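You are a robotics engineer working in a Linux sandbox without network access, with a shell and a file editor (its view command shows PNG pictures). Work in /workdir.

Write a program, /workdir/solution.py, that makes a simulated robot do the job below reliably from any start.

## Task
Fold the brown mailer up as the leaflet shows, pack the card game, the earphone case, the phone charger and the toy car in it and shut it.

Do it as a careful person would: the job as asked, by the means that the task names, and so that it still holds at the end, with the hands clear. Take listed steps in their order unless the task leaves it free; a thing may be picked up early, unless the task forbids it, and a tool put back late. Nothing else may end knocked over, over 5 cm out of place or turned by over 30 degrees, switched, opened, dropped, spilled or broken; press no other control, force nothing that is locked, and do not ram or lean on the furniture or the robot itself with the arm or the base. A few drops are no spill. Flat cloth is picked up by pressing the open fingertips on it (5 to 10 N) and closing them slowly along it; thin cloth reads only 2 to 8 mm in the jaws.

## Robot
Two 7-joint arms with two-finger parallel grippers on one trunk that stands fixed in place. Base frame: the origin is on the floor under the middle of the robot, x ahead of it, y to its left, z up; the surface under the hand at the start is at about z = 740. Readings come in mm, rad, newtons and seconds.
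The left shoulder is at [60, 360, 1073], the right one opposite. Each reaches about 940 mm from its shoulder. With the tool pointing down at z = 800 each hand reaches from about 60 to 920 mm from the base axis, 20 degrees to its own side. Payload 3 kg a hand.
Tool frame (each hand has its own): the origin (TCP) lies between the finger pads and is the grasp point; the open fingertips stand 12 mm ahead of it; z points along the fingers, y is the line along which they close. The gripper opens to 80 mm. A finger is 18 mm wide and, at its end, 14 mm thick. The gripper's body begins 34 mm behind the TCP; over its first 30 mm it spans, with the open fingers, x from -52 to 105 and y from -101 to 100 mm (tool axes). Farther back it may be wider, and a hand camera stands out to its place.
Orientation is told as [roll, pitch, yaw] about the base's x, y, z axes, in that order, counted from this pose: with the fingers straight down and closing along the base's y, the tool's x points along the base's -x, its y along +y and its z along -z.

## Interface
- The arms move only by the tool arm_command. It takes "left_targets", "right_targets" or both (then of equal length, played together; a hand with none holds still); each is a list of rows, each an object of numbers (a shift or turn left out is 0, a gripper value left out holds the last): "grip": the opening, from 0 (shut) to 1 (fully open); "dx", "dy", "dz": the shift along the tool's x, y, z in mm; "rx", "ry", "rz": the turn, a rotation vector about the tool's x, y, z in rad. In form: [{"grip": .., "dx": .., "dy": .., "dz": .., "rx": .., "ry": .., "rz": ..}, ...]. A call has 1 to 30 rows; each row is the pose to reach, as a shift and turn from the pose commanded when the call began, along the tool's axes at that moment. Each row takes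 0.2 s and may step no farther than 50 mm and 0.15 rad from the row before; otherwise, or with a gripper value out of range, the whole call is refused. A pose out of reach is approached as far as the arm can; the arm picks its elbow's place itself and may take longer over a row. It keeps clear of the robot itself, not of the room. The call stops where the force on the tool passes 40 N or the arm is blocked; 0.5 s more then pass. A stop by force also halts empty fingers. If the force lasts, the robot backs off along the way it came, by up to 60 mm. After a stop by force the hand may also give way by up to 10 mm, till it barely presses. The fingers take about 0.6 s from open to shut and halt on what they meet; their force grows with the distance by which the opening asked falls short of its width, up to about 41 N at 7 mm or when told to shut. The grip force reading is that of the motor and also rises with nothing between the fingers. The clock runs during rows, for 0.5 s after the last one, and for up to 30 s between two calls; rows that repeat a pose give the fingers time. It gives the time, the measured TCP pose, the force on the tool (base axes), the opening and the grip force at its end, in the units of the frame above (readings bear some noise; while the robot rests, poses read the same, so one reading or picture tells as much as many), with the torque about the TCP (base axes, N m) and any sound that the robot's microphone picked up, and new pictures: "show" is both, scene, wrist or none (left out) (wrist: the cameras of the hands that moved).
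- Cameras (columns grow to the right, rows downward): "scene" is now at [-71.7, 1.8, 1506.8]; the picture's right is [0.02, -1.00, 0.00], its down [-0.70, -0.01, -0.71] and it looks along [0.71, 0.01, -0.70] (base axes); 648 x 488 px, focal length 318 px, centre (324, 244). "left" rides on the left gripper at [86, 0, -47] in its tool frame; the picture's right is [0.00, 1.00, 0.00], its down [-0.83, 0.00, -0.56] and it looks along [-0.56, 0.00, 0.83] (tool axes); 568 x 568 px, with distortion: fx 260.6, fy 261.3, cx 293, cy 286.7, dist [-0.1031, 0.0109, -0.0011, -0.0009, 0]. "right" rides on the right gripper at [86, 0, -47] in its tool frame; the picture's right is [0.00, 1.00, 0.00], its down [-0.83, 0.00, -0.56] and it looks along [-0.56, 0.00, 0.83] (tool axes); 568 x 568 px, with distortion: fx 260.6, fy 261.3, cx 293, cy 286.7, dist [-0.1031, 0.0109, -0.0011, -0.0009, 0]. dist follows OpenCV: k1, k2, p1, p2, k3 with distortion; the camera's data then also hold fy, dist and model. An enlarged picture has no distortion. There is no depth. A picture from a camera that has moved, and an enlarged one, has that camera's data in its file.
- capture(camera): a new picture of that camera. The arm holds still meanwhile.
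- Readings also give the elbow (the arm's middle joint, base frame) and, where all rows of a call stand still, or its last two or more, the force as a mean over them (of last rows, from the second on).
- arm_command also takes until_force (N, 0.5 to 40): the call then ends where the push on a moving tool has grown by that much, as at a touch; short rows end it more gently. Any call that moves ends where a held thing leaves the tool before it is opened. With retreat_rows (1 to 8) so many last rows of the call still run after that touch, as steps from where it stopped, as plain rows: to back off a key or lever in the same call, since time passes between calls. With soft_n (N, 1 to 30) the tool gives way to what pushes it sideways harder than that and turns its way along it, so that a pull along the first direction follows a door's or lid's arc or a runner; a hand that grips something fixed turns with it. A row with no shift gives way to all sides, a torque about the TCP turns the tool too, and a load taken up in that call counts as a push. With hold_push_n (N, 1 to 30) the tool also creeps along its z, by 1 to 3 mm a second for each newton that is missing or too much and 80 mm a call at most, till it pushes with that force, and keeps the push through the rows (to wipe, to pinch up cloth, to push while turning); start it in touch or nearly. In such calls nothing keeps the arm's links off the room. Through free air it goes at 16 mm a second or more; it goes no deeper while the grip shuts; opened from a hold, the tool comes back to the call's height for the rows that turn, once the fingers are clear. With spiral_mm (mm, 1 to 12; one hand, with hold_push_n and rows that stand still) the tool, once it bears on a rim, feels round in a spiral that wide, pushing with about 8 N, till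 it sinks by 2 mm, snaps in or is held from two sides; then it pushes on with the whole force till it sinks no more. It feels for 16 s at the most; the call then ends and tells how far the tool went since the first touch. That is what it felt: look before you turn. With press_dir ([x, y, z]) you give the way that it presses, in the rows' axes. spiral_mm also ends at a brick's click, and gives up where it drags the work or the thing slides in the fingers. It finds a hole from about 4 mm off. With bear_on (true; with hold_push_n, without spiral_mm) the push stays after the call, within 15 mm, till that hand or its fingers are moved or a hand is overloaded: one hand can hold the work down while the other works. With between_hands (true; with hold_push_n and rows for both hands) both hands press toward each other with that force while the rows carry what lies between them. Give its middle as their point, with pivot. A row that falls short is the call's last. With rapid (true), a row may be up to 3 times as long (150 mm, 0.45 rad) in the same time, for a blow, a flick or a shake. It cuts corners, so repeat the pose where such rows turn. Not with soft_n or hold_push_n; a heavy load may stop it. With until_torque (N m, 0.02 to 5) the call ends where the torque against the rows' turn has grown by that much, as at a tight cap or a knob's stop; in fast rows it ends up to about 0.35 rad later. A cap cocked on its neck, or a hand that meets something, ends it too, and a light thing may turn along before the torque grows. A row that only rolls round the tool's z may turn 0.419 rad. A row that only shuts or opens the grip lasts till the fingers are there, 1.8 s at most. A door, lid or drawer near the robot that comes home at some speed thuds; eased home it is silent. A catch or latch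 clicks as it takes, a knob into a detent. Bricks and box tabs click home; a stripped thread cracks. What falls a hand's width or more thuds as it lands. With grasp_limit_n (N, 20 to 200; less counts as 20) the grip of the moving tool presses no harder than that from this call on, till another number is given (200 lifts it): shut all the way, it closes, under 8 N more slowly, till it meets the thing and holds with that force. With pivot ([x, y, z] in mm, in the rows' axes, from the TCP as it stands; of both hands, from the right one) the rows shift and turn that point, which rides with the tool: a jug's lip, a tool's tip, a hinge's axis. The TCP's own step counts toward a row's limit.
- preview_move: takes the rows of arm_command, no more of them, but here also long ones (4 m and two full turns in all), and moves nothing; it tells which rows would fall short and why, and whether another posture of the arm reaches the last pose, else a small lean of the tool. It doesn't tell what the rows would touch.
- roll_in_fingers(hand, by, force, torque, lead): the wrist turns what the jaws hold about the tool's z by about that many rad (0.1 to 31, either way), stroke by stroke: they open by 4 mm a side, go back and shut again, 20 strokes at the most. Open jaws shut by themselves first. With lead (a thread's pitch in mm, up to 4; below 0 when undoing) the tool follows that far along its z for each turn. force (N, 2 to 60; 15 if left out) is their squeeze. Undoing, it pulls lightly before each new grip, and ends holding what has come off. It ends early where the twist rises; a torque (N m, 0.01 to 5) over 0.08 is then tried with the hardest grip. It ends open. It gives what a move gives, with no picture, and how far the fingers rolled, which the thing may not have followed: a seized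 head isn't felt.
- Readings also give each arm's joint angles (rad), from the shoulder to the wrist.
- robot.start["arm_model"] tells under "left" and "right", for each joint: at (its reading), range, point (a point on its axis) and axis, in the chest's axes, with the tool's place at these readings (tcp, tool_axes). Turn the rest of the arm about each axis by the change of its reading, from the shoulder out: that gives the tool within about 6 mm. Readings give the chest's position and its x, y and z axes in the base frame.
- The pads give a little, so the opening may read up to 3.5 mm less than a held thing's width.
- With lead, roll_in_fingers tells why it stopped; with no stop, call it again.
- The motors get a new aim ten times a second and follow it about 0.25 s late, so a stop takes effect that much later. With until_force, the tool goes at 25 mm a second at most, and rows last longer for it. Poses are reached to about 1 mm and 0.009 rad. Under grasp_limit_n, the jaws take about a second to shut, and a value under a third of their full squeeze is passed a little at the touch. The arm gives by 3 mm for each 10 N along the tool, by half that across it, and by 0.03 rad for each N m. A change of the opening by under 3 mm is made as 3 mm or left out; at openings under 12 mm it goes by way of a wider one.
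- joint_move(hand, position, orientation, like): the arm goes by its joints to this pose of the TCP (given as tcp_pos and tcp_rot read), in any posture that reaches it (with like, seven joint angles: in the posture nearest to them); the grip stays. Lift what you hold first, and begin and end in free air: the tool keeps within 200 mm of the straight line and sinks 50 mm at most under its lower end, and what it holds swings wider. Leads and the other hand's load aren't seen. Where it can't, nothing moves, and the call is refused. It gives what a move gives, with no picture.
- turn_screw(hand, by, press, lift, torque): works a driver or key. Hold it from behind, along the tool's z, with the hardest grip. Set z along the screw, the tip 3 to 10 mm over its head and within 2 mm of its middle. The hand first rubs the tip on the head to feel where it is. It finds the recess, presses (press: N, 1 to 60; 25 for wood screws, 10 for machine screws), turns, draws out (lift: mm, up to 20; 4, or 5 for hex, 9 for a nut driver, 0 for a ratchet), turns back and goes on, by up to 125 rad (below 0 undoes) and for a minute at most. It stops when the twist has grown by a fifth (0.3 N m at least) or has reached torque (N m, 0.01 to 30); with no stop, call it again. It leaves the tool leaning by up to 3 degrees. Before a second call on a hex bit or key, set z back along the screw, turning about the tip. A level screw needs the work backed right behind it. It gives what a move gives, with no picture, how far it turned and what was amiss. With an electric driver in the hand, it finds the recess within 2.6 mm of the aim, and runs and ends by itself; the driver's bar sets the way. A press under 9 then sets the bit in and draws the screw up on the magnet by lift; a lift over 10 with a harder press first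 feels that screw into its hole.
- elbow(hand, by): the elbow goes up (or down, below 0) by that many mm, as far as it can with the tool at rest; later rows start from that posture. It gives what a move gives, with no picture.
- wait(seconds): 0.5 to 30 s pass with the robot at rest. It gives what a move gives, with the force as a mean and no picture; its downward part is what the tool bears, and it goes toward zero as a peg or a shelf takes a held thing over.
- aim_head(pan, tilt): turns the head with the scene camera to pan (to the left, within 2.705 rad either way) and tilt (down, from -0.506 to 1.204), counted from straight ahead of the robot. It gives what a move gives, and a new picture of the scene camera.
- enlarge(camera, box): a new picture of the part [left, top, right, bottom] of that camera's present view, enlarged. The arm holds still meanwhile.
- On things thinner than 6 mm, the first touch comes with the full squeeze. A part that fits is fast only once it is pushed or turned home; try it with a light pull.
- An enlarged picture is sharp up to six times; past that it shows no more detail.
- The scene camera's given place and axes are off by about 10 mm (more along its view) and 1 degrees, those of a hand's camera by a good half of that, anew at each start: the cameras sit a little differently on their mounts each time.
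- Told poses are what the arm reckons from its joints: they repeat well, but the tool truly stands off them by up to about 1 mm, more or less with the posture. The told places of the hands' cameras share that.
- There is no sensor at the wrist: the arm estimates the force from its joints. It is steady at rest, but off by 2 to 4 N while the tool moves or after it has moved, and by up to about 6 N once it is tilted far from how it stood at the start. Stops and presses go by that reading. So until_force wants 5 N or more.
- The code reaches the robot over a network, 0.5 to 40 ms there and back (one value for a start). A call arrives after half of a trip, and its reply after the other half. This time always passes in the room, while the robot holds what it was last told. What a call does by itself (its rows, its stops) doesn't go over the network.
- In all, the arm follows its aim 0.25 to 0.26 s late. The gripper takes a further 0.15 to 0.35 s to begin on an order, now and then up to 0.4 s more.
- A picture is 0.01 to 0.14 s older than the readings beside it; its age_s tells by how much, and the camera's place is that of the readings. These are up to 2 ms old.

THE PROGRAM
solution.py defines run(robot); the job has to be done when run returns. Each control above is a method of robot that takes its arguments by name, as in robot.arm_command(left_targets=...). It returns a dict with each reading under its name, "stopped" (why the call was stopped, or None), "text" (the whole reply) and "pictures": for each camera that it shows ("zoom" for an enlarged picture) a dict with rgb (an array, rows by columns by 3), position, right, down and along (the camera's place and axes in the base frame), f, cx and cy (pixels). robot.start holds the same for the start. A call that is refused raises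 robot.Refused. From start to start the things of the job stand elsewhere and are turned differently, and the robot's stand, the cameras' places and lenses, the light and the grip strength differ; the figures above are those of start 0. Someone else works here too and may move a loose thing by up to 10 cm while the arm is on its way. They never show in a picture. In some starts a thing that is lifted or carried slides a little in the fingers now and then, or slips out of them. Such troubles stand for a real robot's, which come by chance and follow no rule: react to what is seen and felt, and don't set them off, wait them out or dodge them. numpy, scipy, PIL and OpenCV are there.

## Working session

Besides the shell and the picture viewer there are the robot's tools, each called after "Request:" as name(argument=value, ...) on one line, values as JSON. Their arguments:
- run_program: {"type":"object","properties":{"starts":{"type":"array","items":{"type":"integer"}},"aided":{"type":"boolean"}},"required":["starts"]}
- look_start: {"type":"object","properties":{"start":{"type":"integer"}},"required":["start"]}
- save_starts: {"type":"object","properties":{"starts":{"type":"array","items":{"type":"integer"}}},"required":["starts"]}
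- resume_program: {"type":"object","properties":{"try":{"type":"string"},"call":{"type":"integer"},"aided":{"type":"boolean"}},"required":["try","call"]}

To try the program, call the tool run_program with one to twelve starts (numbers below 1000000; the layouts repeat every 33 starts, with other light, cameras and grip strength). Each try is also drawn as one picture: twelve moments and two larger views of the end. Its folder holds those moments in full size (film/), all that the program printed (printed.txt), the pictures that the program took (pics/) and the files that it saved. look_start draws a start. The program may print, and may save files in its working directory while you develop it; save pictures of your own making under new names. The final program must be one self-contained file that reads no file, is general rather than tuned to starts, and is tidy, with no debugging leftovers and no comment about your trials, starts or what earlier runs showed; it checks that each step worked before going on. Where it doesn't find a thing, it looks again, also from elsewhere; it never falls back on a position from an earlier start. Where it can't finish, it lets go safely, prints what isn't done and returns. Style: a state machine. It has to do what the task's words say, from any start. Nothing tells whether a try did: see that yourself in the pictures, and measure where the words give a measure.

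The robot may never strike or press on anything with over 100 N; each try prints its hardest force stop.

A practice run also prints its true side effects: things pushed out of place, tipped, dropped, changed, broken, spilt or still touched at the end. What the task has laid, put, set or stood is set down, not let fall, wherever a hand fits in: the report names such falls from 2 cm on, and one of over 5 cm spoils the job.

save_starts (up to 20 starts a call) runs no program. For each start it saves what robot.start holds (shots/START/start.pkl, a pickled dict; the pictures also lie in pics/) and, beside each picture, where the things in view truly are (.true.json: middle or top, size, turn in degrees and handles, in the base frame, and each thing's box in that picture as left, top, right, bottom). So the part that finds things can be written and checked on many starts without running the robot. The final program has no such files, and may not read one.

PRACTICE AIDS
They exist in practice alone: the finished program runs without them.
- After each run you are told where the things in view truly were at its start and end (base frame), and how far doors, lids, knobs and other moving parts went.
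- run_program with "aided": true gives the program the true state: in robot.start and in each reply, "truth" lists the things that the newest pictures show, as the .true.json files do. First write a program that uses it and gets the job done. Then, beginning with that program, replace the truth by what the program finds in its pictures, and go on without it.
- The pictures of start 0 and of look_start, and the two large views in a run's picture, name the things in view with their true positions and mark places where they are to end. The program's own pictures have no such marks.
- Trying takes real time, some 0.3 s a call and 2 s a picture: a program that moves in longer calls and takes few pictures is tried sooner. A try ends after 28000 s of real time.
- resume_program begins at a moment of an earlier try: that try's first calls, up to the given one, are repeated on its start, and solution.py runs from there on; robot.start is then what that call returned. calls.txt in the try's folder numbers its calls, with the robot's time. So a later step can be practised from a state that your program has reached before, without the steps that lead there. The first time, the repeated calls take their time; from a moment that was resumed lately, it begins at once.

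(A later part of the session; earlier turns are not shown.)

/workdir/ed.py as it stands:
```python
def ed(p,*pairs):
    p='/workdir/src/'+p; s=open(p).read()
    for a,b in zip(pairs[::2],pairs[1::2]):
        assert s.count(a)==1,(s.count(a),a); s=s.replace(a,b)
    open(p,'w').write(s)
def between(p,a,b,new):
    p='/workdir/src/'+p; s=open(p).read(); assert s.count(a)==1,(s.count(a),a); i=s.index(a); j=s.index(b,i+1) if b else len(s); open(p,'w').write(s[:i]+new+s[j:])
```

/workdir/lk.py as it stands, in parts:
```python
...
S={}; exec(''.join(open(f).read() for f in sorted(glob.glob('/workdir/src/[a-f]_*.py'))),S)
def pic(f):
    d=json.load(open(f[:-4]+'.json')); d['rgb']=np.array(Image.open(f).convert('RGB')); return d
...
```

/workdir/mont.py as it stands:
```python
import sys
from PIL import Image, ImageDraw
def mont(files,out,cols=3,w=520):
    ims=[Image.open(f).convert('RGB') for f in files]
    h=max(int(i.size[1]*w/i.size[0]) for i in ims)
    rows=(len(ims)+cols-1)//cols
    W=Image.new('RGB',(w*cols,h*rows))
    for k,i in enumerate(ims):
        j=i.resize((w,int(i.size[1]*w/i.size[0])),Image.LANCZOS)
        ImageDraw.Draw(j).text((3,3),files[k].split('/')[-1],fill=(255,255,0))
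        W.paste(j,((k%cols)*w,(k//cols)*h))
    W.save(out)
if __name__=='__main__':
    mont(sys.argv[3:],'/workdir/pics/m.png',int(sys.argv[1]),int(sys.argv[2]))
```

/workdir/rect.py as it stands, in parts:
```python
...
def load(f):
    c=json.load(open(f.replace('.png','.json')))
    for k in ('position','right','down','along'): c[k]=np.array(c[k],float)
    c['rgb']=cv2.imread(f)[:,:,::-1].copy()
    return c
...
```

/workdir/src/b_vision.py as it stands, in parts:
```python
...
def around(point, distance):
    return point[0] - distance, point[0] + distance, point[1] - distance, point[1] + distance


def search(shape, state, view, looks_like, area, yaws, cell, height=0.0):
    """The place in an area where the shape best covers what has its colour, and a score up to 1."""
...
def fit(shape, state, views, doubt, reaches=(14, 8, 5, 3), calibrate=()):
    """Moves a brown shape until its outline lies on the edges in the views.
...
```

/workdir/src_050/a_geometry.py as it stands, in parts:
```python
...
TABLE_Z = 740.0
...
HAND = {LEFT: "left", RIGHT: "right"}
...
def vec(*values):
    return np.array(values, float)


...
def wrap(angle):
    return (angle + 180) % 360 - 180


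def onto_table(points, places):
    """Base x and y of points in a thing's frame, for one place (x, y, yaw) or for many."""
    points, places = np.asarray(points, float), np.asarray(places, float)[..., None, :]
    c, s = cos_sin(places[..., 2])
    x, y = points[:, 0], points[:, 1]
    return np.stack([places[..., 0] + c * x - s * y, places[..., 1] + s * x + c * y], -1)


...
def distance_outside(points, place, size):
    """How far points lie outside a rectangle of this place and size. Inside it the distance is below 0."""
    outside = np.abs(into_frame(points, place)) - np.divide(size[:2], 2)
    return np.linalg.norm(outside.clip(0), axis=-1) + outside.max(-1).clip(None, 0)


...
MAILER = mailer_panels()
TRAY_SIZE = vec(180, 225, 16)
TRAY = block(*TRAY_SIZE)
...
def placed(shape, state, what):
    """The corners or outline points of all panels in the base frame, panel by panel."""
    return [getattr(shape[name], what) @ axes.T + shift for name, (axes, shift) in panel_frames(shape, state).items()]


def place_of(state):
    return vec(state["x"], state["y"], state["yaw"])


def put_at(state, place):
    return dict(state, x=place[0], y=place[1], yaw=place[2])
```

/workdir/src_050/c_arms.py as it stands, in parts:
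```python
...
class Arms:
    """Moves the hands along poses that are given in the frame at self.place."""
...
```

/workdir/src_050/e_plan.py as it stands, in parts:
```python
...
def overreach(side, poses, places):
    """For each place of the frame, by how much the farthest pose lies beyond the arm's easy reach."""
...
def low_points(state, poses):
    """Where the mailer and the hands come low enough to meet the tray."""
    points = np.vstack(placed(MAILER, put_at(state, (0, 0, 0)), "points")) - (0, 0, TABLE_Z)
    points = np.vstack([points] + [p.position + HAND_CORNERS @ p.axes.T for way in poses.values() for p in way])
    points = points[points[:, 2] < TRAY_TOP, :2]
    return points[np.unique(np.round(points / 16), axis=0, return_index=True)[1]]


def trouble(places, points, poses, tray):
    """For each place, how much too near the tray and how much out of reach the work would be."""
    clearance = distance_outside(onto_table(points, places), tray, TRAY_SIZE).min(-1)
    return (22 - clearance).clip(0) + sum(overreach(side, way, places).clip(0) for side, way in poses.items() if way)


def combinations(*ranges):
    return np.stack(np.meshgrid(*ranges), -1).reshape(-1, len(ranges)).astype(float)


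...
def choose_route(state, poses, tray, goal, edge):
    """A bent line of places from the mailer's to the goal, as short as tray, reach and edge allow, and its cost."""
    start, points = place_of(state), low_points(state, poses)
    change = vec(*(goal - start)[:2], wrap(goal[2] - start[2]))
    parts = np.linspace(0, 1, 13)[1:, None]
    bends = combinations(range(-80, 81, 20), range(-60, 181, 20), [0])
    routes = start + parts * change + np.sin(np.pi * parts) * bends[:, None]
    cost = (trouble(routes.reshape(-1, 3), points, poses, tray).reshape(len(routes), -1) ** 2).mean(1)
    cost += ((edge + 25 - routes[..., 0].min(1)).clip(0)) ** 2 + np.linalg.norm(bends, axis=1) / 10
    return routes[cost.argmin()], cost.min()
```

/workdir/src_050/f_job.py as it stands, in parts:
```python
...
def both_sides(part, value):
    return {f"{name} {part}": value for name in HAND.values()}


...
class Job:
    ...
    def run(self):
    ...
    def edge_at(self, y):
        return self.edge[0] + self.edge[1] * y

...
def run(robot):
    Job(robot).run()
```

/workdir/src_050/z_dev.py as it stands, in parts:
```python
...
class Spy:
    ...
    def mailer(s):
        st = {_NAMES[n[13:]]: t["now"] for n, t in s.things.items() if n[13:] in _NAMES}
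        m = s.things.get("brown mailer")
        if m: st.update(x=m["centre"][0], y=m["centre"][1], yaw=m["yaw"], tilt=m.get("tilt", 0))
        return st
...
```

View /workdir/runs/050_start22/film.png

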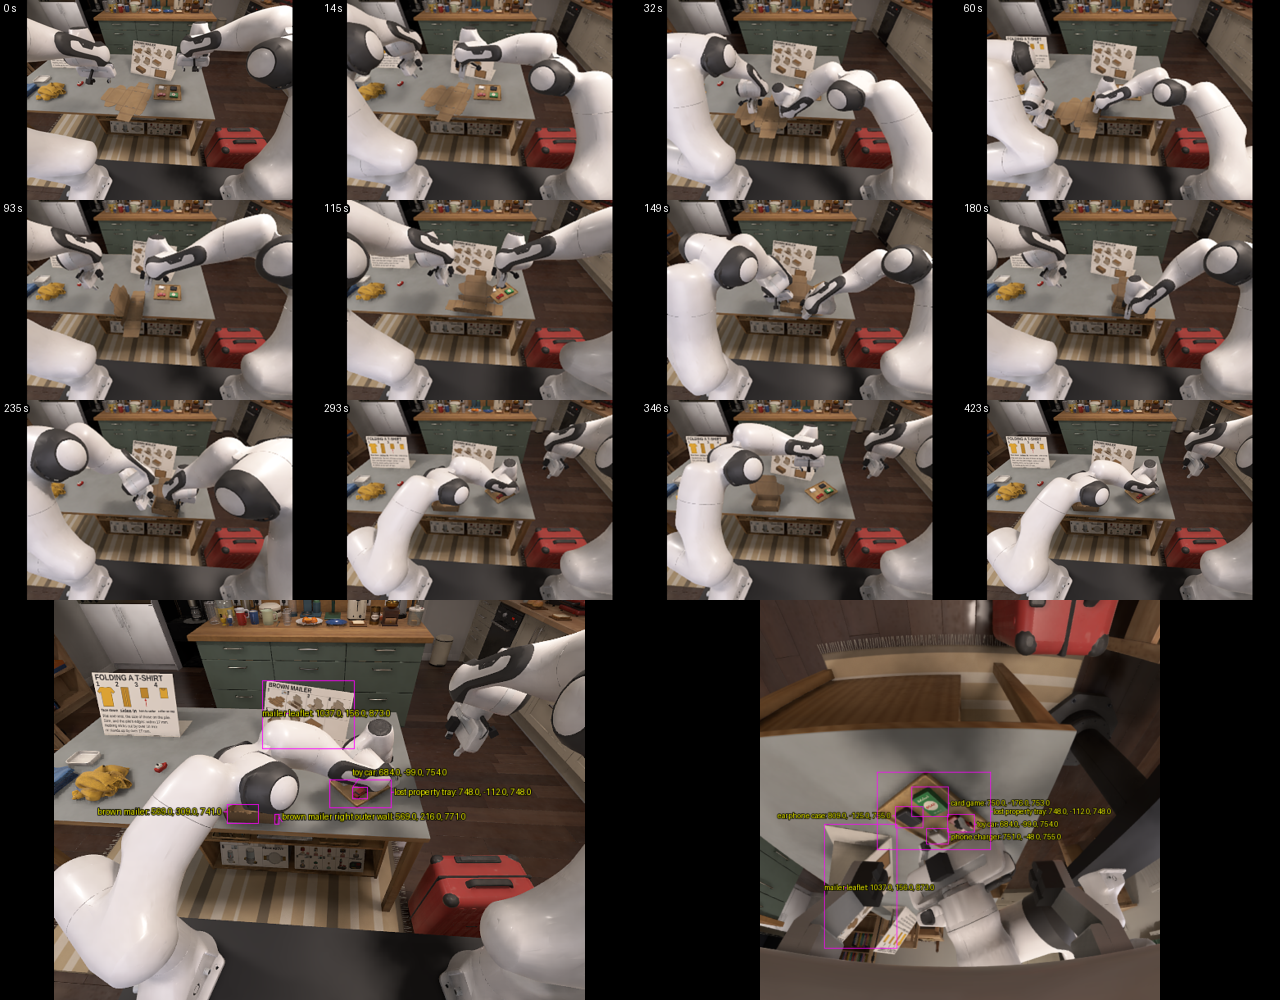

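```bash
cd /workdir && cat > rp.py <<'EOF'
"""replays a final-build run from its pictures with ideal arms: rp.py RUN [last state]"""
import sys,glob,json,pickle,numpy as np
from lk import S,pic
from scipy.spatial.transform import Rotation as R
np.set_printoptions(precision=1,suppress=True,linewidth=200)
class Stop(BaseException): pass
class Fake:
    class Refused(Exception): pass
    def __init__(s,run):
        s.fs=[f for f in sorted(glob.glob(f'runs/{run}/pics/*.png')) if '/000_' not in f]
        s.p={};s.A={};s.g={}
        for h in('left','right'):
            j=json.load(open(f'runs/{run}/pics/000_{h}.json')); s.A[h]=np.diag([-1.,1,-1]); s.p[h]=np.array(j['position'])-s.A[h]@[86,0,-47]; s.g[h]=80
        s.start=s.read()
    def read(s):
        d=dict(text='heard: click, click',stopped=None)
        for h in s.p: d.update({h+'_tcp_pos':s.p[h],h+'_tcp_rot':R.from_matrix(s.A[h]@np.diag([-1.,1,-1])).as_euler('xyz'),h+'_finger_gap':max(s.g[h],3),h+'_grasp_force':0,h+'_wrist_force':[0,0,0],h+'_joint angles':[0,.3,.3,2,0,1,0]})
        return d
    def wait(s,seconds): return s.read()
    def arm_command(s,**k):
        for h in s.p:
            rows=k.get(h+'_targets')
            if rows:
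                r=rows[-1]; s.p[h]=s.p[h]+s.A[h]@[r['dx'],r['dy'],r['dz']]; s.A[h]=s.A[h]@R.from_rotvec([r['rx'],r['ry'],r['rz']]).as_matrix()
                for r in rows: s.g[h]=r.get('grip',s.g[h]/80)*80
        return s.read()
    def aim_head(s,**k): return s.capture('scene')
    def capture(s,camera):
        f=s.fs.pop(0)
        if camera not in f: print('out of step',f); raise Stop
        s.last=f; return dict(pictures={camera:pic(f)})
class J(S['Job']):
    def measure(s,v):
        ok=super().measure(v); print('  look',s.robot.last[-13:],ok,S['place_of'](s.mailer),{k:round(s.mailer[k]) for k in('front','back','lid') if k in s.mailer}); return ok
    def carry(s,st): print('  station',st,'tray',s.tray); super().carry(st)
    def align(s): print('align edge',s.edge,'tray',s.tray); return super().align()
if __name__=='__main__':
    def stop(s): raise Stop
    setattr(J,sys.argv[2] if sys.argv[2:] else 'pack',stop)
    try: J(Fake(sys.argv[1])).run()
    except Stop: pass
EOF
OMP_NUM_THREADS=1 python rp.py 050_start22; python mont.py 3 520 runs/050_start22/pics/{009_scene,011_right,063_right,062_left,075_left,076_right}.png
```

```text
  look 016_right.png True [640.3 268.7 -11.9] {}
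align edge [480.   0.] tray [732.9   3.5   0.1]
  look 026_right.png True [553.4 279.9 -14.9] {}
  look 034_right.png True [515.  251.9   0.2] {}
align edge [480.   0.] tray [732.9   3.5   0.1]
  look 046_right.png True [515.5 253.3  -0.3] {'front': 85}
align edge [480.   0.] tray [732.9   3.5   0.1]
  look 063_right.png True [523.5 238.1   2.9] {'front': 85, 'back': 86, 'lid': -16}
  station [562. 100. -95.] tray [732.9   3.5   0.1]
  look 076_right.png True [563.5 101.4 -94.9] {'front': 84, 'back': 82, 'lid': -16}
  look 103_right.png True [564.4 100.5 -94.9] {'front': 91, 'back': 88, 'lid': -16}
  station [ 552.   10. -100.] tray [732.9   3.5   0.1]
  look 114_right.png True [551.7  10.4 -99.6] {'front': 92, 'back': 88, 'lid': -15}
  look 139_right.png True [ 549.5   11.  -100.1] {'front': 91, 'back': 89, 'lid': -16}
```

View /workdir/pics/m.png

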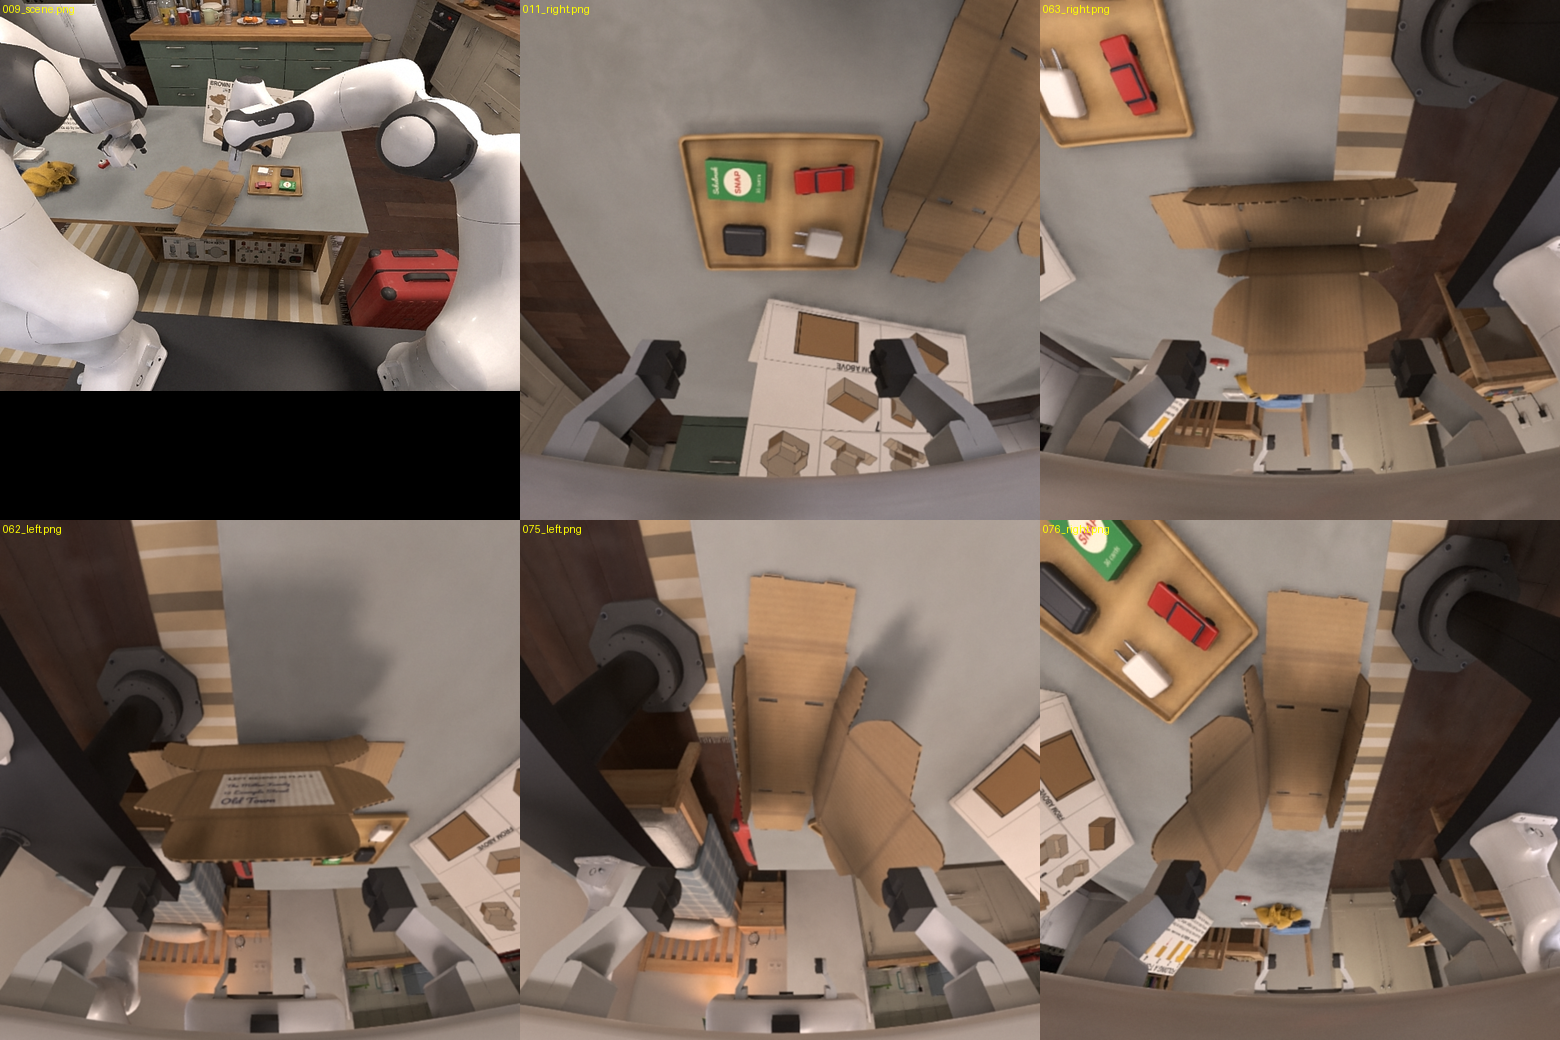

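```bash
cd /workdir && cat > addlay.py <<'EOF'
import pickle,numpy as np,rp
LAY=pickle.load(open('lay.pkl','rb'))[:20]
print(LAY[0])
new={20:((639,205,-14),(651,-239,0)),21:((633,240,-80),(677,-118,-160)),22:((639,269,-12),(732,4,-180)),23:((606,225,-78),(660,-184,24)),24:((589,316,-41),(618,-109,-47)),25:((619,82,-33),(732,-249,164)),26:((599,213,-11),(582,-210,172)),27:((607,305,-56),(662,-167,-126)),28:((658,208,-60),(640,-222,-84)),29:((606,42,-17),(574,-287,94)),30:((643,235,-27),(603,-125,49)),31:((658,181,-15),(679,-224,-171))}
pat={'card game':(40,52,-5),'earphone case':(-40,50,86),'phone charger':(-43,-46,80),'toy car':(40,-50,96)}
S=rp.S
L0=LAY[0]; print({n:(S['into_frame'](p[:2],np.array(L0['tray'],float)),S['wrap'](p[2]-L0['tray'][2])) for n,p in L0['items'].items()})
for k,(m,t) in new.items():
    j=S['Job'](rp.Fake(f'050_start{k}')); j.survey()
    items={n:(*S['onto_table']([S['into_frame'](p[:2],np.array(L0['tray'],float))],t)[0],p[2]-L0['tray'][2]+t[2]) for n,p in L0['items'].items()}
    LAY.append(dict(m=np.array(m,float),tray=np.array(t,float),items=items,edge=j.edge_at(200))); print(k,j.edge_at(200),j.tray,t)
pickle.dump(LAY,open('lay.pkl','wb'))
EOF
cp lay.pkl lay20.pkl; OMP_NUM_THREADS=1 python addlay.py
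cat > ks.py <<'EOF'
"""kinematic run of the planner over layouts: least clearance to the tray and worst overreach per step"""
import sys,pickle,numpy as np,time
from multiprocessing import Pool
import rp
S=rp.S; globals().update({k:v for k,v in S.items() if not k.startswith('__')})
LAY=pickle.load(open('lay.pkl','rb'))
class Fake(rp.Fake):
    def __init__(s):
        s.p={'left':vec(580,270,1070),'right':vec(630,-200,1010)}; s.A={h:np.diag([-1.,1,-1]) for h in s.p}; s.g={h:80 for h in s.p}; s.start=s.read()
def one(a):
    i,seed=a; L=LAY[i]; r=np.random.default_rng(seed*100+i); out=[]
    tray=np.array(L['tray'],float); edge=min((428,478,528),key=lambda e:abs(e-L['edge']))
    class A(Arms):
        def follow(s,poses,route,step):
            P=np.vstack([s.place,route]); P[:,2]=P[0,2]+wrap(P[:,2]-P[0,2]); P=np.vstack([np.linspace(a,b,5) for a,b in zip(P,P[1:])])
            c=distance_outside(onto_table(low_points(j.mailer,{k:[p] for k,p in poses.items()}),P),tray,TRAY_SIZE).min(-1)
            drag=step is 14
            out.append((('drag' if drag else 'carry')+''.join(HAND[k][0] for k in poses),c.min() if c.min()<c[0]-1 else 99,max(overreach(k,[p],P).max() for k,p in poses.items()),P[:,0].min()-edge,route[-1]))
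            before=s.place; super().follow(poses,route,step)
            if drag: s.place=before+(s.place-before)*(r.uniform(.9,1),r.uniform(.9,1),r.uniform(.65,.95))+r.normal(0,1,3)*(1,1,1 if len(poses)>1 else 4)
    class J(Job):
        def survey(s):
            s.arms=A(s.robot); s.mailer=put_at({},np.array(L['m'],float)); s.edge=vec(edge,0); s.tray=tray+r.normal(0,1,3); s.arms.place=place_of(s.mailer); s.did=False; return 'align'
        def look(s):
            if 'back' in s.mailer and not s.did:
                s.did=True; s.mailer=put_at(s.mailer,place_of(s.mailer)+r.uniform(0,1)*vec(9,-16,3)); s.mailer.update(both_sides('back ear',r.uniform(-50,-25)),lid=-16)
            s.mailer=put_at(s.mailer,place_of(s.mailer)+r.normal(0,.7,3)); s.arms.place=place_of(s.mailer)
        def bring(s,poses,*a):
            super().bring(poses,*a); p=place_of(s.mailer)
            out.append(('work',distance_outside(onto_table(low_points(s.mailer,poses),p),tray,TRAY_SIZE).min(),max(overreach(k,w,p).max() for k,w in poses.items() if w),99,p))
        def put_in(s,item): return item._replace(place=vec(item.x,0,90))
    j=J(Fake()); S['print']=lambda *a:None if 'folded, packed' in a[0] else out.append((a[0],-99,0,0,vec(0,0,0))); t=time.process_time(); j.run()
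    return i,seed,out,time.process_time()-t
if __name__=='__main__':
    ids=[int(a) for a in sys.argv[1:]] or range(len(LAY)); T=[]; N=[]
    for i,seed,out,t in Pool(2).map(one,[(i,s) for i in ids for s in range(3)]):
        T.append(t); N.append(sum(o[0]!='work' for o in out))
        bad=[f'{k}:{n} c{c:.0f} r{o:.0f} e{e:.0f} {p.round().astype(int).tolist()}' for k,(n,c,o,e,p) in enumerate(out) if c<10 or o>10 or e<15 or sys.argv[1:]]
        if bad: print(i,seed,' | '.join(bad))
    print('cpu',np.mean(T),max(T),'moves',np.mean(N),max(N))
EOF
OMP_NUM_THREADS=1 python -W ignore ks.py
```

```text
{'edge': np.float64(526.0), 'tray': array([ 690.5, -213.2,  -29. ]), 'm': array([711., 263.,  32.]), 'items': {'card game': array([ 751., -189.,  -34.]), 'earphone case': array([ 680., -152.,   57.]), 'phone charger': array([ 630., -234.,   51.]), 'toy car': array([ 701., -278.,   67.])}}
{'card game': (array([41.2, 50.5]), np.float64(-5.0)), 'earphone case': (array([-38.9,  48.5]), np.float64(86.0)), 'phone charger': (array([-42.9, -47.5]), np.float64(80.0)), 'toy car': (array([ 40.6, -51.5]), np.float64(96.0))}
20 428.0 [ 651.  -239.2    0.4] (651, -239, 0)
21 428.0 [ 676.9 -118.6   19.4] (677, -118, -160)
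22 480.0 [732.9   3.5   0.1] (732, 4, -180)
23 427.90000000000003 [ 658.7 -184.5   23.8] (660, -184, 24)
24 433.40000000000003 [ 618.3 -109.8  133.5] (618, -109, -47)
25 433.0 [ 732.8 -249.1  163.7] (732, -249, 164)
26 426.20000000000005 [ 582.3 -210.4  171.7] (582, -210, 172)
27 434.0 [ 662.4 -167.3   54.6] (662, -167, -126)
28 429.1 [ 639.  -221.5   95.5] (640, -222, -84)
29 429.0 [ 573.5 -287.5   94. ] (574, -287, 94)
30 428.3 [ 602.1 -126.2   49.4] (603, -125, 49)
31 481.0 [ 679.  -223.9    9.5] (679, -224, -171)multiprocessing.pool.RemoteTraceback: 
"""
Traceback (most recent call last):
  File "/workdir/ks.py", line 32, in one
    j=J(Fake()); S['print']=lambda *a:None if 'folded, packed' in a[0] else out.append((a[0],-99,0,0,vec(0,0,0))); t=time.process_time(); j.run()
                                                                                                                                          ~~~~~^^
  File "<string>", line 1237, in run
  File "<string>", line 1672, in wings
  File "<string>", line 1664, in wing_angles
KeyError: 'left wing'
"""

The above exception was the direct cause of the following exception:

Traceback (most recent call last):
  File "/workdir/ks.py", line 36, in <module>
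    for i,seed,out,t in Pool(2).map(one,[(i,s) for i in ids for s in range(3)]):
                        ~~~~~~~~~~~^^^^^^^^^^^^^^^^^^^^^^^^^^^^^^^^^^^^^^^^^^^^
KeyError: 'left wing'
```

```bash
cd /workdir && sed -i "s/^        def look(s):$/        def look(s):\n            for k in s.loose: s.mailer.setdefault(k,0)/" ks.py && OMP_NUM_THREADS=1 python -W ignore ks.py 2>&1 | tail -70 | cut -c1-250
```

```text
7 1 3:carryl c-12 r-233 e30 [600, 60, -100]
13 0 0:draglr c9 r10 e39 [544, 180, -39]
13 1 0:draglr c99 r16 e39 [544, 190, -39]
13 2 0:draglr c99 r16 e39 [544, 190, -39]
22 0 3:carryr c8 r-7 e19 [560, 100, -100]
22 1 3:carryr c0 r0 e31 [550, 100, -100]
22 2 2:carryl c-1 r-290 e32 [560, 110, -100]
cpu 0.6624256127187499 0.7622997800000002 moves 5.677083333333333 8
```

```bash
cd /workdir && cat > r22.py <<'EOF'
import rp,numpy as np,pickle
S=rp.S; globals().update({k:v for k,v in S.items() if not k.startswith('__')})
f0=Arms.follow
def follow(s,poses,route,step):
    P=np.vstack([s.place,route]); pts=low_points(j.mailer,{k:[p] for k,p in poses.items()})
    d=distance_outside(onto_table(pts,P),j.tray,TRAY_SIZE)
    if step!=14:
        print(list(poses),{k:round(v) for k,v in j.mailer.items()})
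        for p,c in zip(P,d): print('    ',p,'%.0f'%c.min(),pts[c.argmin()])
    f0(s,poses,route,step)
Arms.follow=follow
class J(rp.J):
    def measure(s,v):
        ok=super().measure(v)
        if 'back' in s.mailer:
            place,sc=search(TRAY,{},v[1],is_brown,around(s.tray+(20,-60,0),70),range(0,180,4),3,12); F=fit(TRAY,put_at({},place),v[1:],dict(x=15,y=15,yaw=6)); print('   tray seen',place_of(F.state),round(F.share,2))
        return ok
    def pack(s): raise rp.Stop
j=J(rp.Fake('050_start22'))
try: j.run()
except rp.Stop: pass
EOF
OMP_NUM_THREADS=1 python r22.py | cut -c1-260
```

```text
  look 016_right.png True [640.3 268.7 -11.9] {}
align edge [480.   0.] tray [732.9   3.5   0.1]
  look 026_right.png True [553.4 279.9 -14.9] {}
  look 034_right.png True [515.  251.9   0.2] {}
align edge [480.   0.] tray [732.9   3.5   0.1]
  look 046_right.png True [515.5 253.3  -0.3] {'front': 85}
align edge [480.   0.] tray [732.9   3.5   0.1]
  look 063_right.png True [523.5 238.1   2.9] {'front': 85, 'back': 86, 'lid': -16}
   tray seen [735.3   3.4 180.1] 0.96
  station [562. 100. -95.] tray [732.9   3.5   0.1]
[1] {'x': 524, 'y': 238, 'yaw': 3, 'left front ear': -8, 'right front ear': -3, 'front': 85, 'left back ear': -20, 'right back ear': -15, 'back': 86, 'lid': -16, 'left wing': 0, 'right wing': 0, 'tuck': 0}
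     [523.5 238.1   2.9] 68 [139.1 -61. ]
     [516.4 273.1  -5.3] 84 [139.1 -61. ]
     [509.9 305.1 -13.4] 92 [204.  -51.6]
     [504.9 330.8 -21.6] 92 [204.  -51.6]
     [501.7 347.9 -29.7] 86 [204.  -51.6]
     [500.9 354.4 -37.9] 74 [204.  -51.6]
     [502.8 349.  -46.1] 58 [214.5 -32.8]
     [507.3 331.4 -54.2] 40 [214.5 -18.2]
     [514.5 301.9 -62.4] 10 [214.5  25.5]
     [524.1 261.8 -70.5] 4 [196.9  52. ]
     [535.6 213.  -78.7] 8 [140.9  72.4]
     [548.4 158.1 -86.8] 14 [140.9  72.4]
     [562. 100. -95.] 21 [140.9  72.4]
  look 076_right.png True [563.5 101.4 -94.9] {'front': 84, 'back': 82, 'lid': -16}
   tray seen [ 746.6 -112.8   38.2] 0.99
  look 103_right.png True [564.4 100.5 -94.9] {'front': 91, 'back': 88, 'lid': -16}
   tray seen [ 746.7 -112.8   38.3] 0.97
  station [ 552.   10. -100.] tray [732.9   3.5   0.1]
[1] {'x': 564, 'y': 101, 'yaw': -95, 'left front ear': 90, 'right front ear': 0, 'front': 91, 'left back ear': 90, 'right back ear': -10, 'back': 88, 'lid': -16, 'left wing': 0, 'right wing': 0, 'tuck': -1, 'left wall': 90, 'left top': 82, 'left inner wall': 9
     [564.4 100.5 -94.9] 20 [-25.1  56.5]
     [558.1  93.  -95.3] 26 [-25.1  56.5]
     [552.3  85.5 -95.8] 31 [-46.6  56.5]
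     [547.1  77.9 -96.2] 34 [-46.6  56.5]
     [542.9  70.4 -96.6] 38 [-61.   56.5]
     [539.9  62.8 -97. ] 39 [-61.   56.5]
     [538.2  55.3 -97.5] 39 [-75.4  56.5]
     [537.8  47.7 -97.9] 39 [-75.4  56.5]
     [538.8  40.2 -98.3] 35 [-89.7  56.5]
     [540.9  32.6 -98.7] 32 [-89.7  56.5]
     [544.1  25.1 -99.2] 29 [-89.7  56.5]
     [547.9  17.5 -99.6] 24 [-89.7  56.5]
     [ 552.   10. -100.] 19 [-89.7  56.5]
  look 114_right.png True [551.7  10.4 -99.6] {'front': 92, 'back': 88, 'lid': -15}
   tray seen [ 747.9 -111.9   38.3] 0.85
  look 139_right.png True [ 549.5   11.  -100.1] {'front': 91, 'back': 89, 'lid': -16}
   tray seen [ 747.7 -111.8   38.3] 0.87
```

```bash
cd /workdir && python - <<'EOF'
from ed import *
ed('e_plan.py', '''    """Where the mailer and the hands come low enough to meet the tray."""
    points = np.vstack(placed(MAILER, put_at(state, (0, 0, 0)), "points")) - (0, 0, TABLE_Z)
''', '''    """Where the mailer and the hands come low enough to meet the tray. Loose back ears may be splayed more than they seem."""
    state = put_at({name: angle - 20 * ("back ear" in name and angle < 0) for name, angle in state.items()}, (0, 0, 0))
    points = np.vstack(placed(MAILER, state, "corners") + placed(MAILER, state, "points")) - (0, 0, TABLE_Z)
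''', '''    return (22 - clearance).clip(0) + sum(overreach(side, way, places).clip(0) for side, way in poses.items() if way)
''', '''    nearness = (22 - clearance).clip(0) + 2 * (12 - clearance).clip(0)
    return nearness + sum(overreach(side, way, places).clip(0) for side, way in poses.items() if way)
''', '''    parts = np.linspace(0, 1, 13)[1:, None]
    bends = combinations(range(-80, 81, 20), range(-60, 181, 20), [0])
''', '''    parts = np.linspace(0, 1, 37)[1:, None]
    bends = combinations(range(-80, 81, 20), range(-60, 181, 20), change[2] * vec(-0.3, 0, 0.2, 0.4))
''', '''    return routes[cost.argmin()], cost.min()''', '''    return routes[cost.argmin(), 2::3], cost.min()''',
'''"""A bent line of places from the mailer's to the goal, as short as tray, reach and edge allow, and its cost."""''',
'''"""A line of places from the mailer's to the goal, and its cost. It bends, or turns early, as tray, reach and edge demand."""''')
EOF
sed -i 's/if c<10 or o>10/if c<14 or o>10/' ks.py; OMP_NUM_THREADS=1 python -W ignore ks.py 2>&1 | tail -70 | cut -c1-250;  OMP_NUM_THREADS=1 python -W ignore ks.py 22 7 2>&1 | cut -c1-700
```

```text
7 1 5:carryr c6 r-24 e22 [590, 40, -90] | 6:work c13 r-151 e99 [590, 41, -88]
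13 1 0:draglr c99 r16 e39 [544, 190, -39]
13 2 0:draglr c99 r16 e39 [544, 190, -39]
22 1 5:carryr c14 r-51 e42 [550, 0, -100]
cpu 2.0110172719374995 3.0915482389999998 moves 5.6875 8
22 0 0:dragl c99 r-118 e63 [541, 280, -12] | 1:draglr c28 r-51 e33 [511, 250, 2] | 2:draglr c99 r-23 e33 [511, 250, 2] | 3:carryr c19 r-13 e37 [560, 180, -105] | 4:work c20 r-156 e99 [560, 180, -105] | 5:carryr c99 r-114 e37 [550, 0, -95] | 6:work c17 r-212 e99 [551, 1, -94] | 7:carryr c23 r-12 e74 [570, 310, -90] | 8:work c102 r-263 e99 [571, 310, -90] | 9:carryl c20 r-290 e82 [560, 130, -90] | 10:work c22 r-39 e99 [560, 129, -91]
22 1 0:dragl c99 r-118 e63 [541, 280, -12] | 1:draglr c26 r-50 e33 [511, 250, 2] | 2:draglr c99 r-24 e33 [511, 250, 2] | 3:carryr c21 r-8 e36 [570, 260, -95] | 4:work c20 r-143 e99 [570, 260, -96] | 5:carryr c14 r-51 e42 [550, 0, -100] | 6:work c20 r-221 e99 [549, -1, -101] | 7:carryr c99 r-12 e70 [570, 310, -90] | 8:work c101 r-264 e99 [570, 310, -91] | 9:carryl c20 r-290 e82 [560, 130, -90] | 10:work c24 r-35 e99 [561, 130, -90]
22 2 0:dragl c99 r-118 e63 [541, 280, -12] | 1:draglr c27 r-1 e33 [511, 250, 2] | 2:carryr c16 r-15 e32 [560, 110, -105] | 3:work c17 r-156 e99 [562, 111, -105] | 4:carryr c99 r-163 e57 [550, 0, -95] | 5:work c18 r-214 e99 [549, 1, -95] | 6:carryr c25 r-12 e70 [570, 310, -90] | 7:work c102 r-263 e99 [571, 310, -89] | 8:carryl c21 r-290 e82 [560, 130, -90] | 9:work c25 r-36 e99 [560, 130, -90]
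7 0 0:dragl c19 r-58 e63 [591, 290, -26] | 1:draglr c99 r-8 e30 [564, 270, 2] | 2:draglr c99 r-46 e33 [561, 260, 2] | 3:draglr c99 r-39 e33 [561, 260, 2] | 4:carryl c22 r-288 e36 [600, 250, -100] | 5:work c22 r-121 e99 [601, 250, -100] | 6:carryr c20 r-35 e33 [600, 60, -100] | 7:work c20 r-147 e99 [600, 60, -100] | 8:carryl c99 r-233 e62 [590, 330, -90] | 9:work c111 r-245 e99 [591, 330, -90] | 10:carryl c28 r-259 e62 [590, 120, -90] | 11:work c24 r-15 e99 [590, 120, -89]
7 1 0:dragl c19 r-58 e63 [591, 290, -26] | 1:draglr c20 r-12 e28 [564, 260, 2] | 2:draglr c99 r-35 e33 [561, 260, 2] | 3:carryl c15 r-298 e27 [590, 280, -90] | 4:work c28 r-110 e99 [589, 280, -90] | 5:carryr c6 r-24 e22 [590, 40, -90] | 6:work c13 r-151 e99 [590, 41, -88] | 7:carryl c99 r-236 e42 [590, 330, -90] | 8:work c111 r-246 e99 [591, 330, -92] | 9:carryl c26 r-254 e62 [590, 110, -90] | 10:work c23 r-19 e99 [589, 109, -88]
7 2 0:dragl c19 r-58 e63 [591, 290, -26] | 1:draglr c20 r-12 e29 [564, 260, 2] | 2:draglr c99 r-39 e33 [561, 260, 2] | 3:carryl c19 r-285 e39 [600, 240, -100] | 4:work c20 r-126 e99 [600, 241, -100] | 5:carryr c20 r-45 e32 [600, 60, -100] | 6:work c19 r-147 e99 [601, 59, -100] | 7:carryl c99 r-232 e62 [590, 330, -90] | 8:work c111 r-246 e99 [590, 330, -91] | 9:carryl c26 r-254 e62 [590, 110, -90] | 10:work c21 r-18 e99 [591, 111, -89]
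cpu 2.242456436 2.527638039 moves 7.0 8
```

```bash
cd /workdir; grep -h station runs/049_start7/log.txt runs/043_start40/log.txt | cut -c1-80; for s in 28 29 24 31; do echo == $s; awk '$2>245 && $2<400' runs/050_start$s/calls.txt | grep -v "capture$\|arm_command$\|wait$" | cut -c1-150; ls runs/050_start$s/pics/*.png | sed 's/.*\///; s/.png//' | tail -n +26 | tr '\n' ' '; echo; done
```

```text
    station [ 602.1  140.  -100. ] tray [793.4  25.3  75.7]
    station [ 602.1   70.  -100. ] tray [793.4  25.3  75.7]
    station [592.1 330.  -90. ] tray [793.4  25.3  75.7]
    station [592.1 120.  -90. ] tray [793.1  27.4  75.6]
    station [ 603.1  160.  -100. ] tray [793.7  27.6  75.8]
    station [ 603.1   70.  -100. ] tray [793.7  27.6  75.8]
    station [593.1 330.  -90. ] tray [793.7  27.6  75.8]
    station [593.1 120.  -90. ] tray [793.7  27.6  75.8]
    station [593.1 120.  -90. ] tray [793.7  27.6  75.8]
    station [593.1 120.  -90. ] tray [793.7  27.6  75.8]
    station [593.1 120.  -90. ] tray [793.7  27.6  75.8]
    station [593.1 120.  -90. ] tray [793.7  27.6  75.8]
    station [593.1 120.  -90. ] tray [793.7  27.6  75.8]
== 28
113_right 135_left 136_right 146_left 147_right 150_right 153_right 162_right 163_left 167_right 177_left 178_right 181_right 183_right 192_right 193_left 198_right 207_right 208_left 212_right 221_right 222_left 226_left 227_right 236_left 237_right 243_left 244_right 261_left 262_right 
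== 29
116_right 138_left 139_right 142_right 144_right 155_left 156_right 159_right 161_right 168_right 170_right 179_right 180_left 184_right 193_right 194_left 198_right 207_right 208_left 212_right 221_right 222_left 227_left 228_right 237_left 238_right 246_left 247_right 254_left 255_right 271_left 272_right 
== 24
114_right 136_left 137_right 147_left 148_right 151_right 154_right 163_right 164_left 168_right 177_right 178_left 182_right 191_right 192_left 196_right 207_right 208_left 213_left 214_right 217_right 219_right 221_right 228_right 230_right 232_right 243_right 244_left 248_left 249_right 259_left 260_right 270_left 271_right 277_left 278_right 295_left 296_right 
== 31
113_right 136_left 137_right 147_left 148_right 152_right 154_right 163_right 164_left 169_right 178_right 179_left 183_right 192_left 193_right 196_right 198_right 205_right 207_right 216_right 217_left 221_right 230_right 231_left 235_left 236_right 245_left 246_right 252_left 253_right 270_left 271_right 
```

```bash
cd /workdir && python mont.py 4 390 runs/050_start28/pics/{150_right,167_right,181_right,221_right}.png runs/050_start29/pics/{142_right,144_right,159_right,221_right}.png runs/050_start24/pics/{207_right,217_right,230_right,243_right}.png
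```

```text
(no output)
```

View /workdir/pics/m.png

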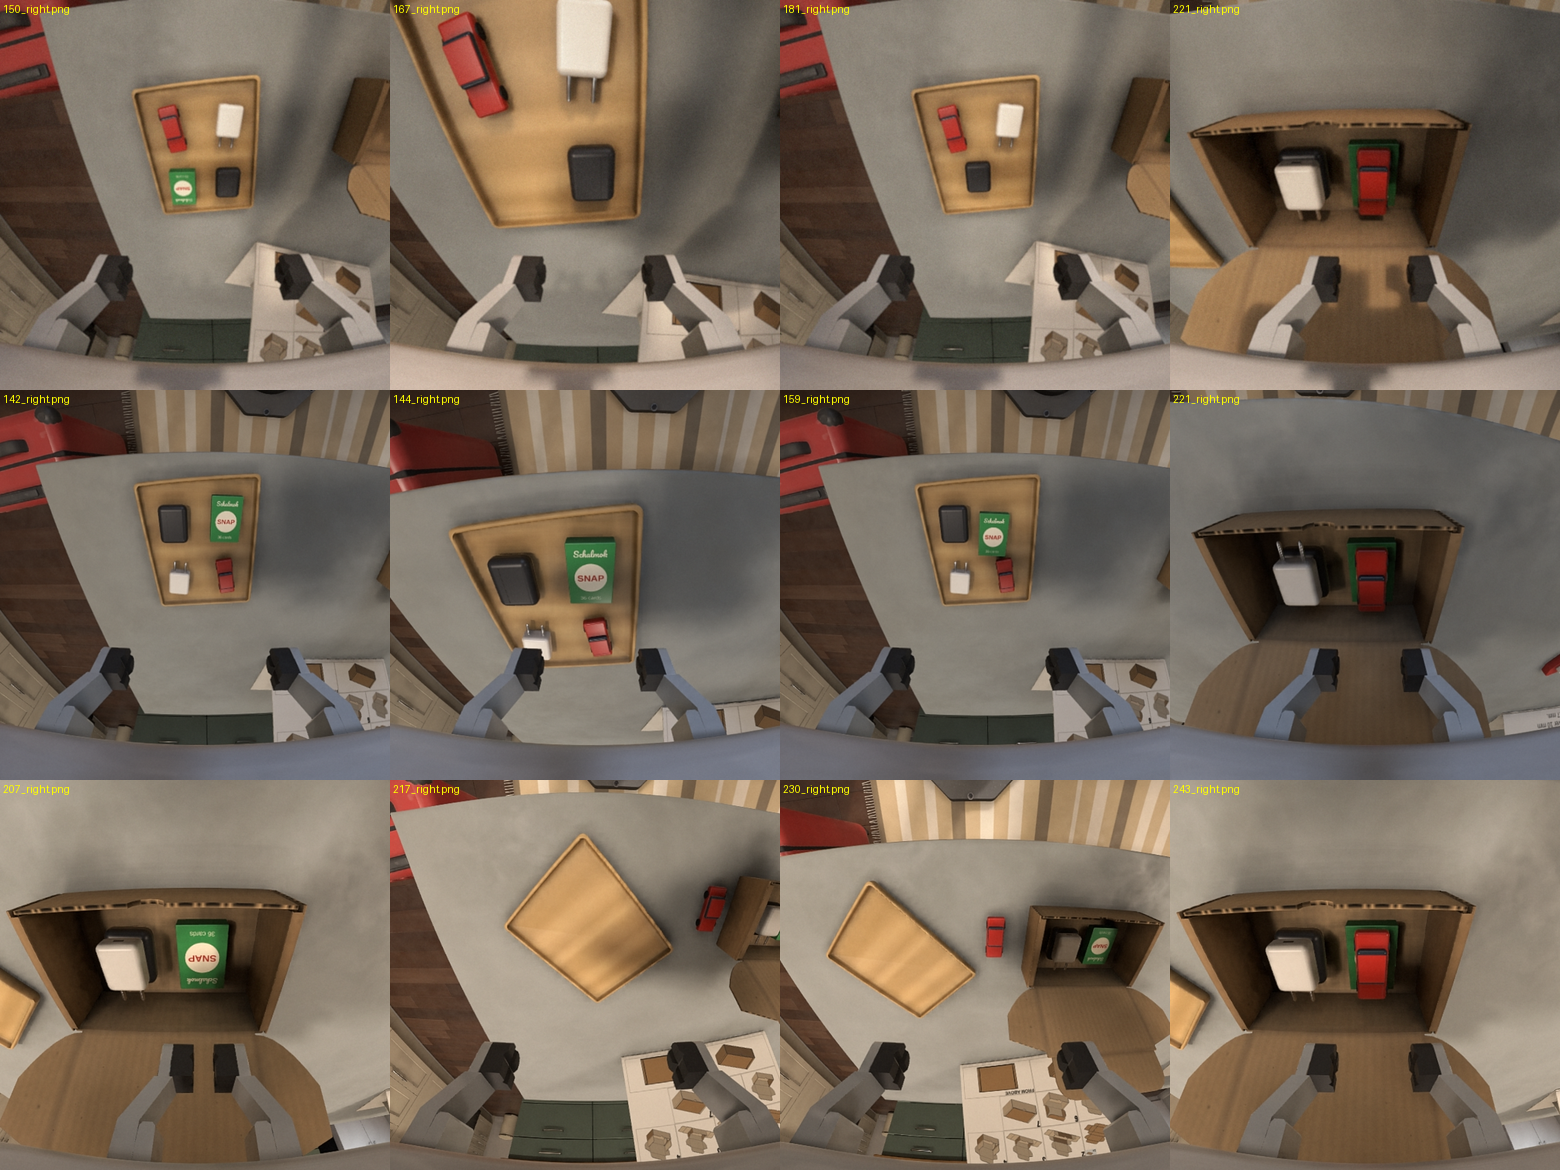

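```bash
cd /workdir && cat > inbox.py <<'EOF'
"""montage of the last look into the box and of the last picture of each start: inbox.py RUNPREFIX"""
import sys,glob,json,numpy as np,cv2
from PIL import Image
ims=[]
for run in sorted(glob.glob(f'runs/{sys.argv[1]}_start*'),key=lambda r:int(r.split('start')[1])):
    fs=sorted(glob.glob(run+'/pics/*.png')); J=[json.load(open(f[:-3]+'json')) for f in fs]
    low=[i for i in range(len(fs)-1) if 'scene' not in fs[i] and J[i]['position'][2]<960 and int(fs[i+1].split('/')[-1][:3])-int(fs[i].split('/')[-1][:3])==1]
    a=np.array(Image.open(fs[low[-1] if low else -1]).convert('RGB'))[120:400,30:490]; a=np.clip(a*1.4,0,255).astype(np.uint8)
    b=np.array(Image.open(fs[-1]).convert('RGB'))[170:350,215:375]; c=np.array(Image.open(fs[-2]).convert('RGB'))[170:350,205:365]
    im=np.hstack([cv2.resize(a,(246,150),interpolation=cv2.INTER_AREA),cv2.resize(b,(133,150)),cv2.resize(c,(133,150))]); cv2.putText(im,run.split('start')[1],(2,14),0,.55,(0,0,255),2); ims.append(im)
while len(ims)%3: ims.append(0*ims[0])
Image.fromarray(np.vstack([np.hstack(ims[i:i+3]) for i in range(0,len(ims),3)])).save('pics/m.png')
EOF
python inbox.py 050
```

```text
(no output)
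```

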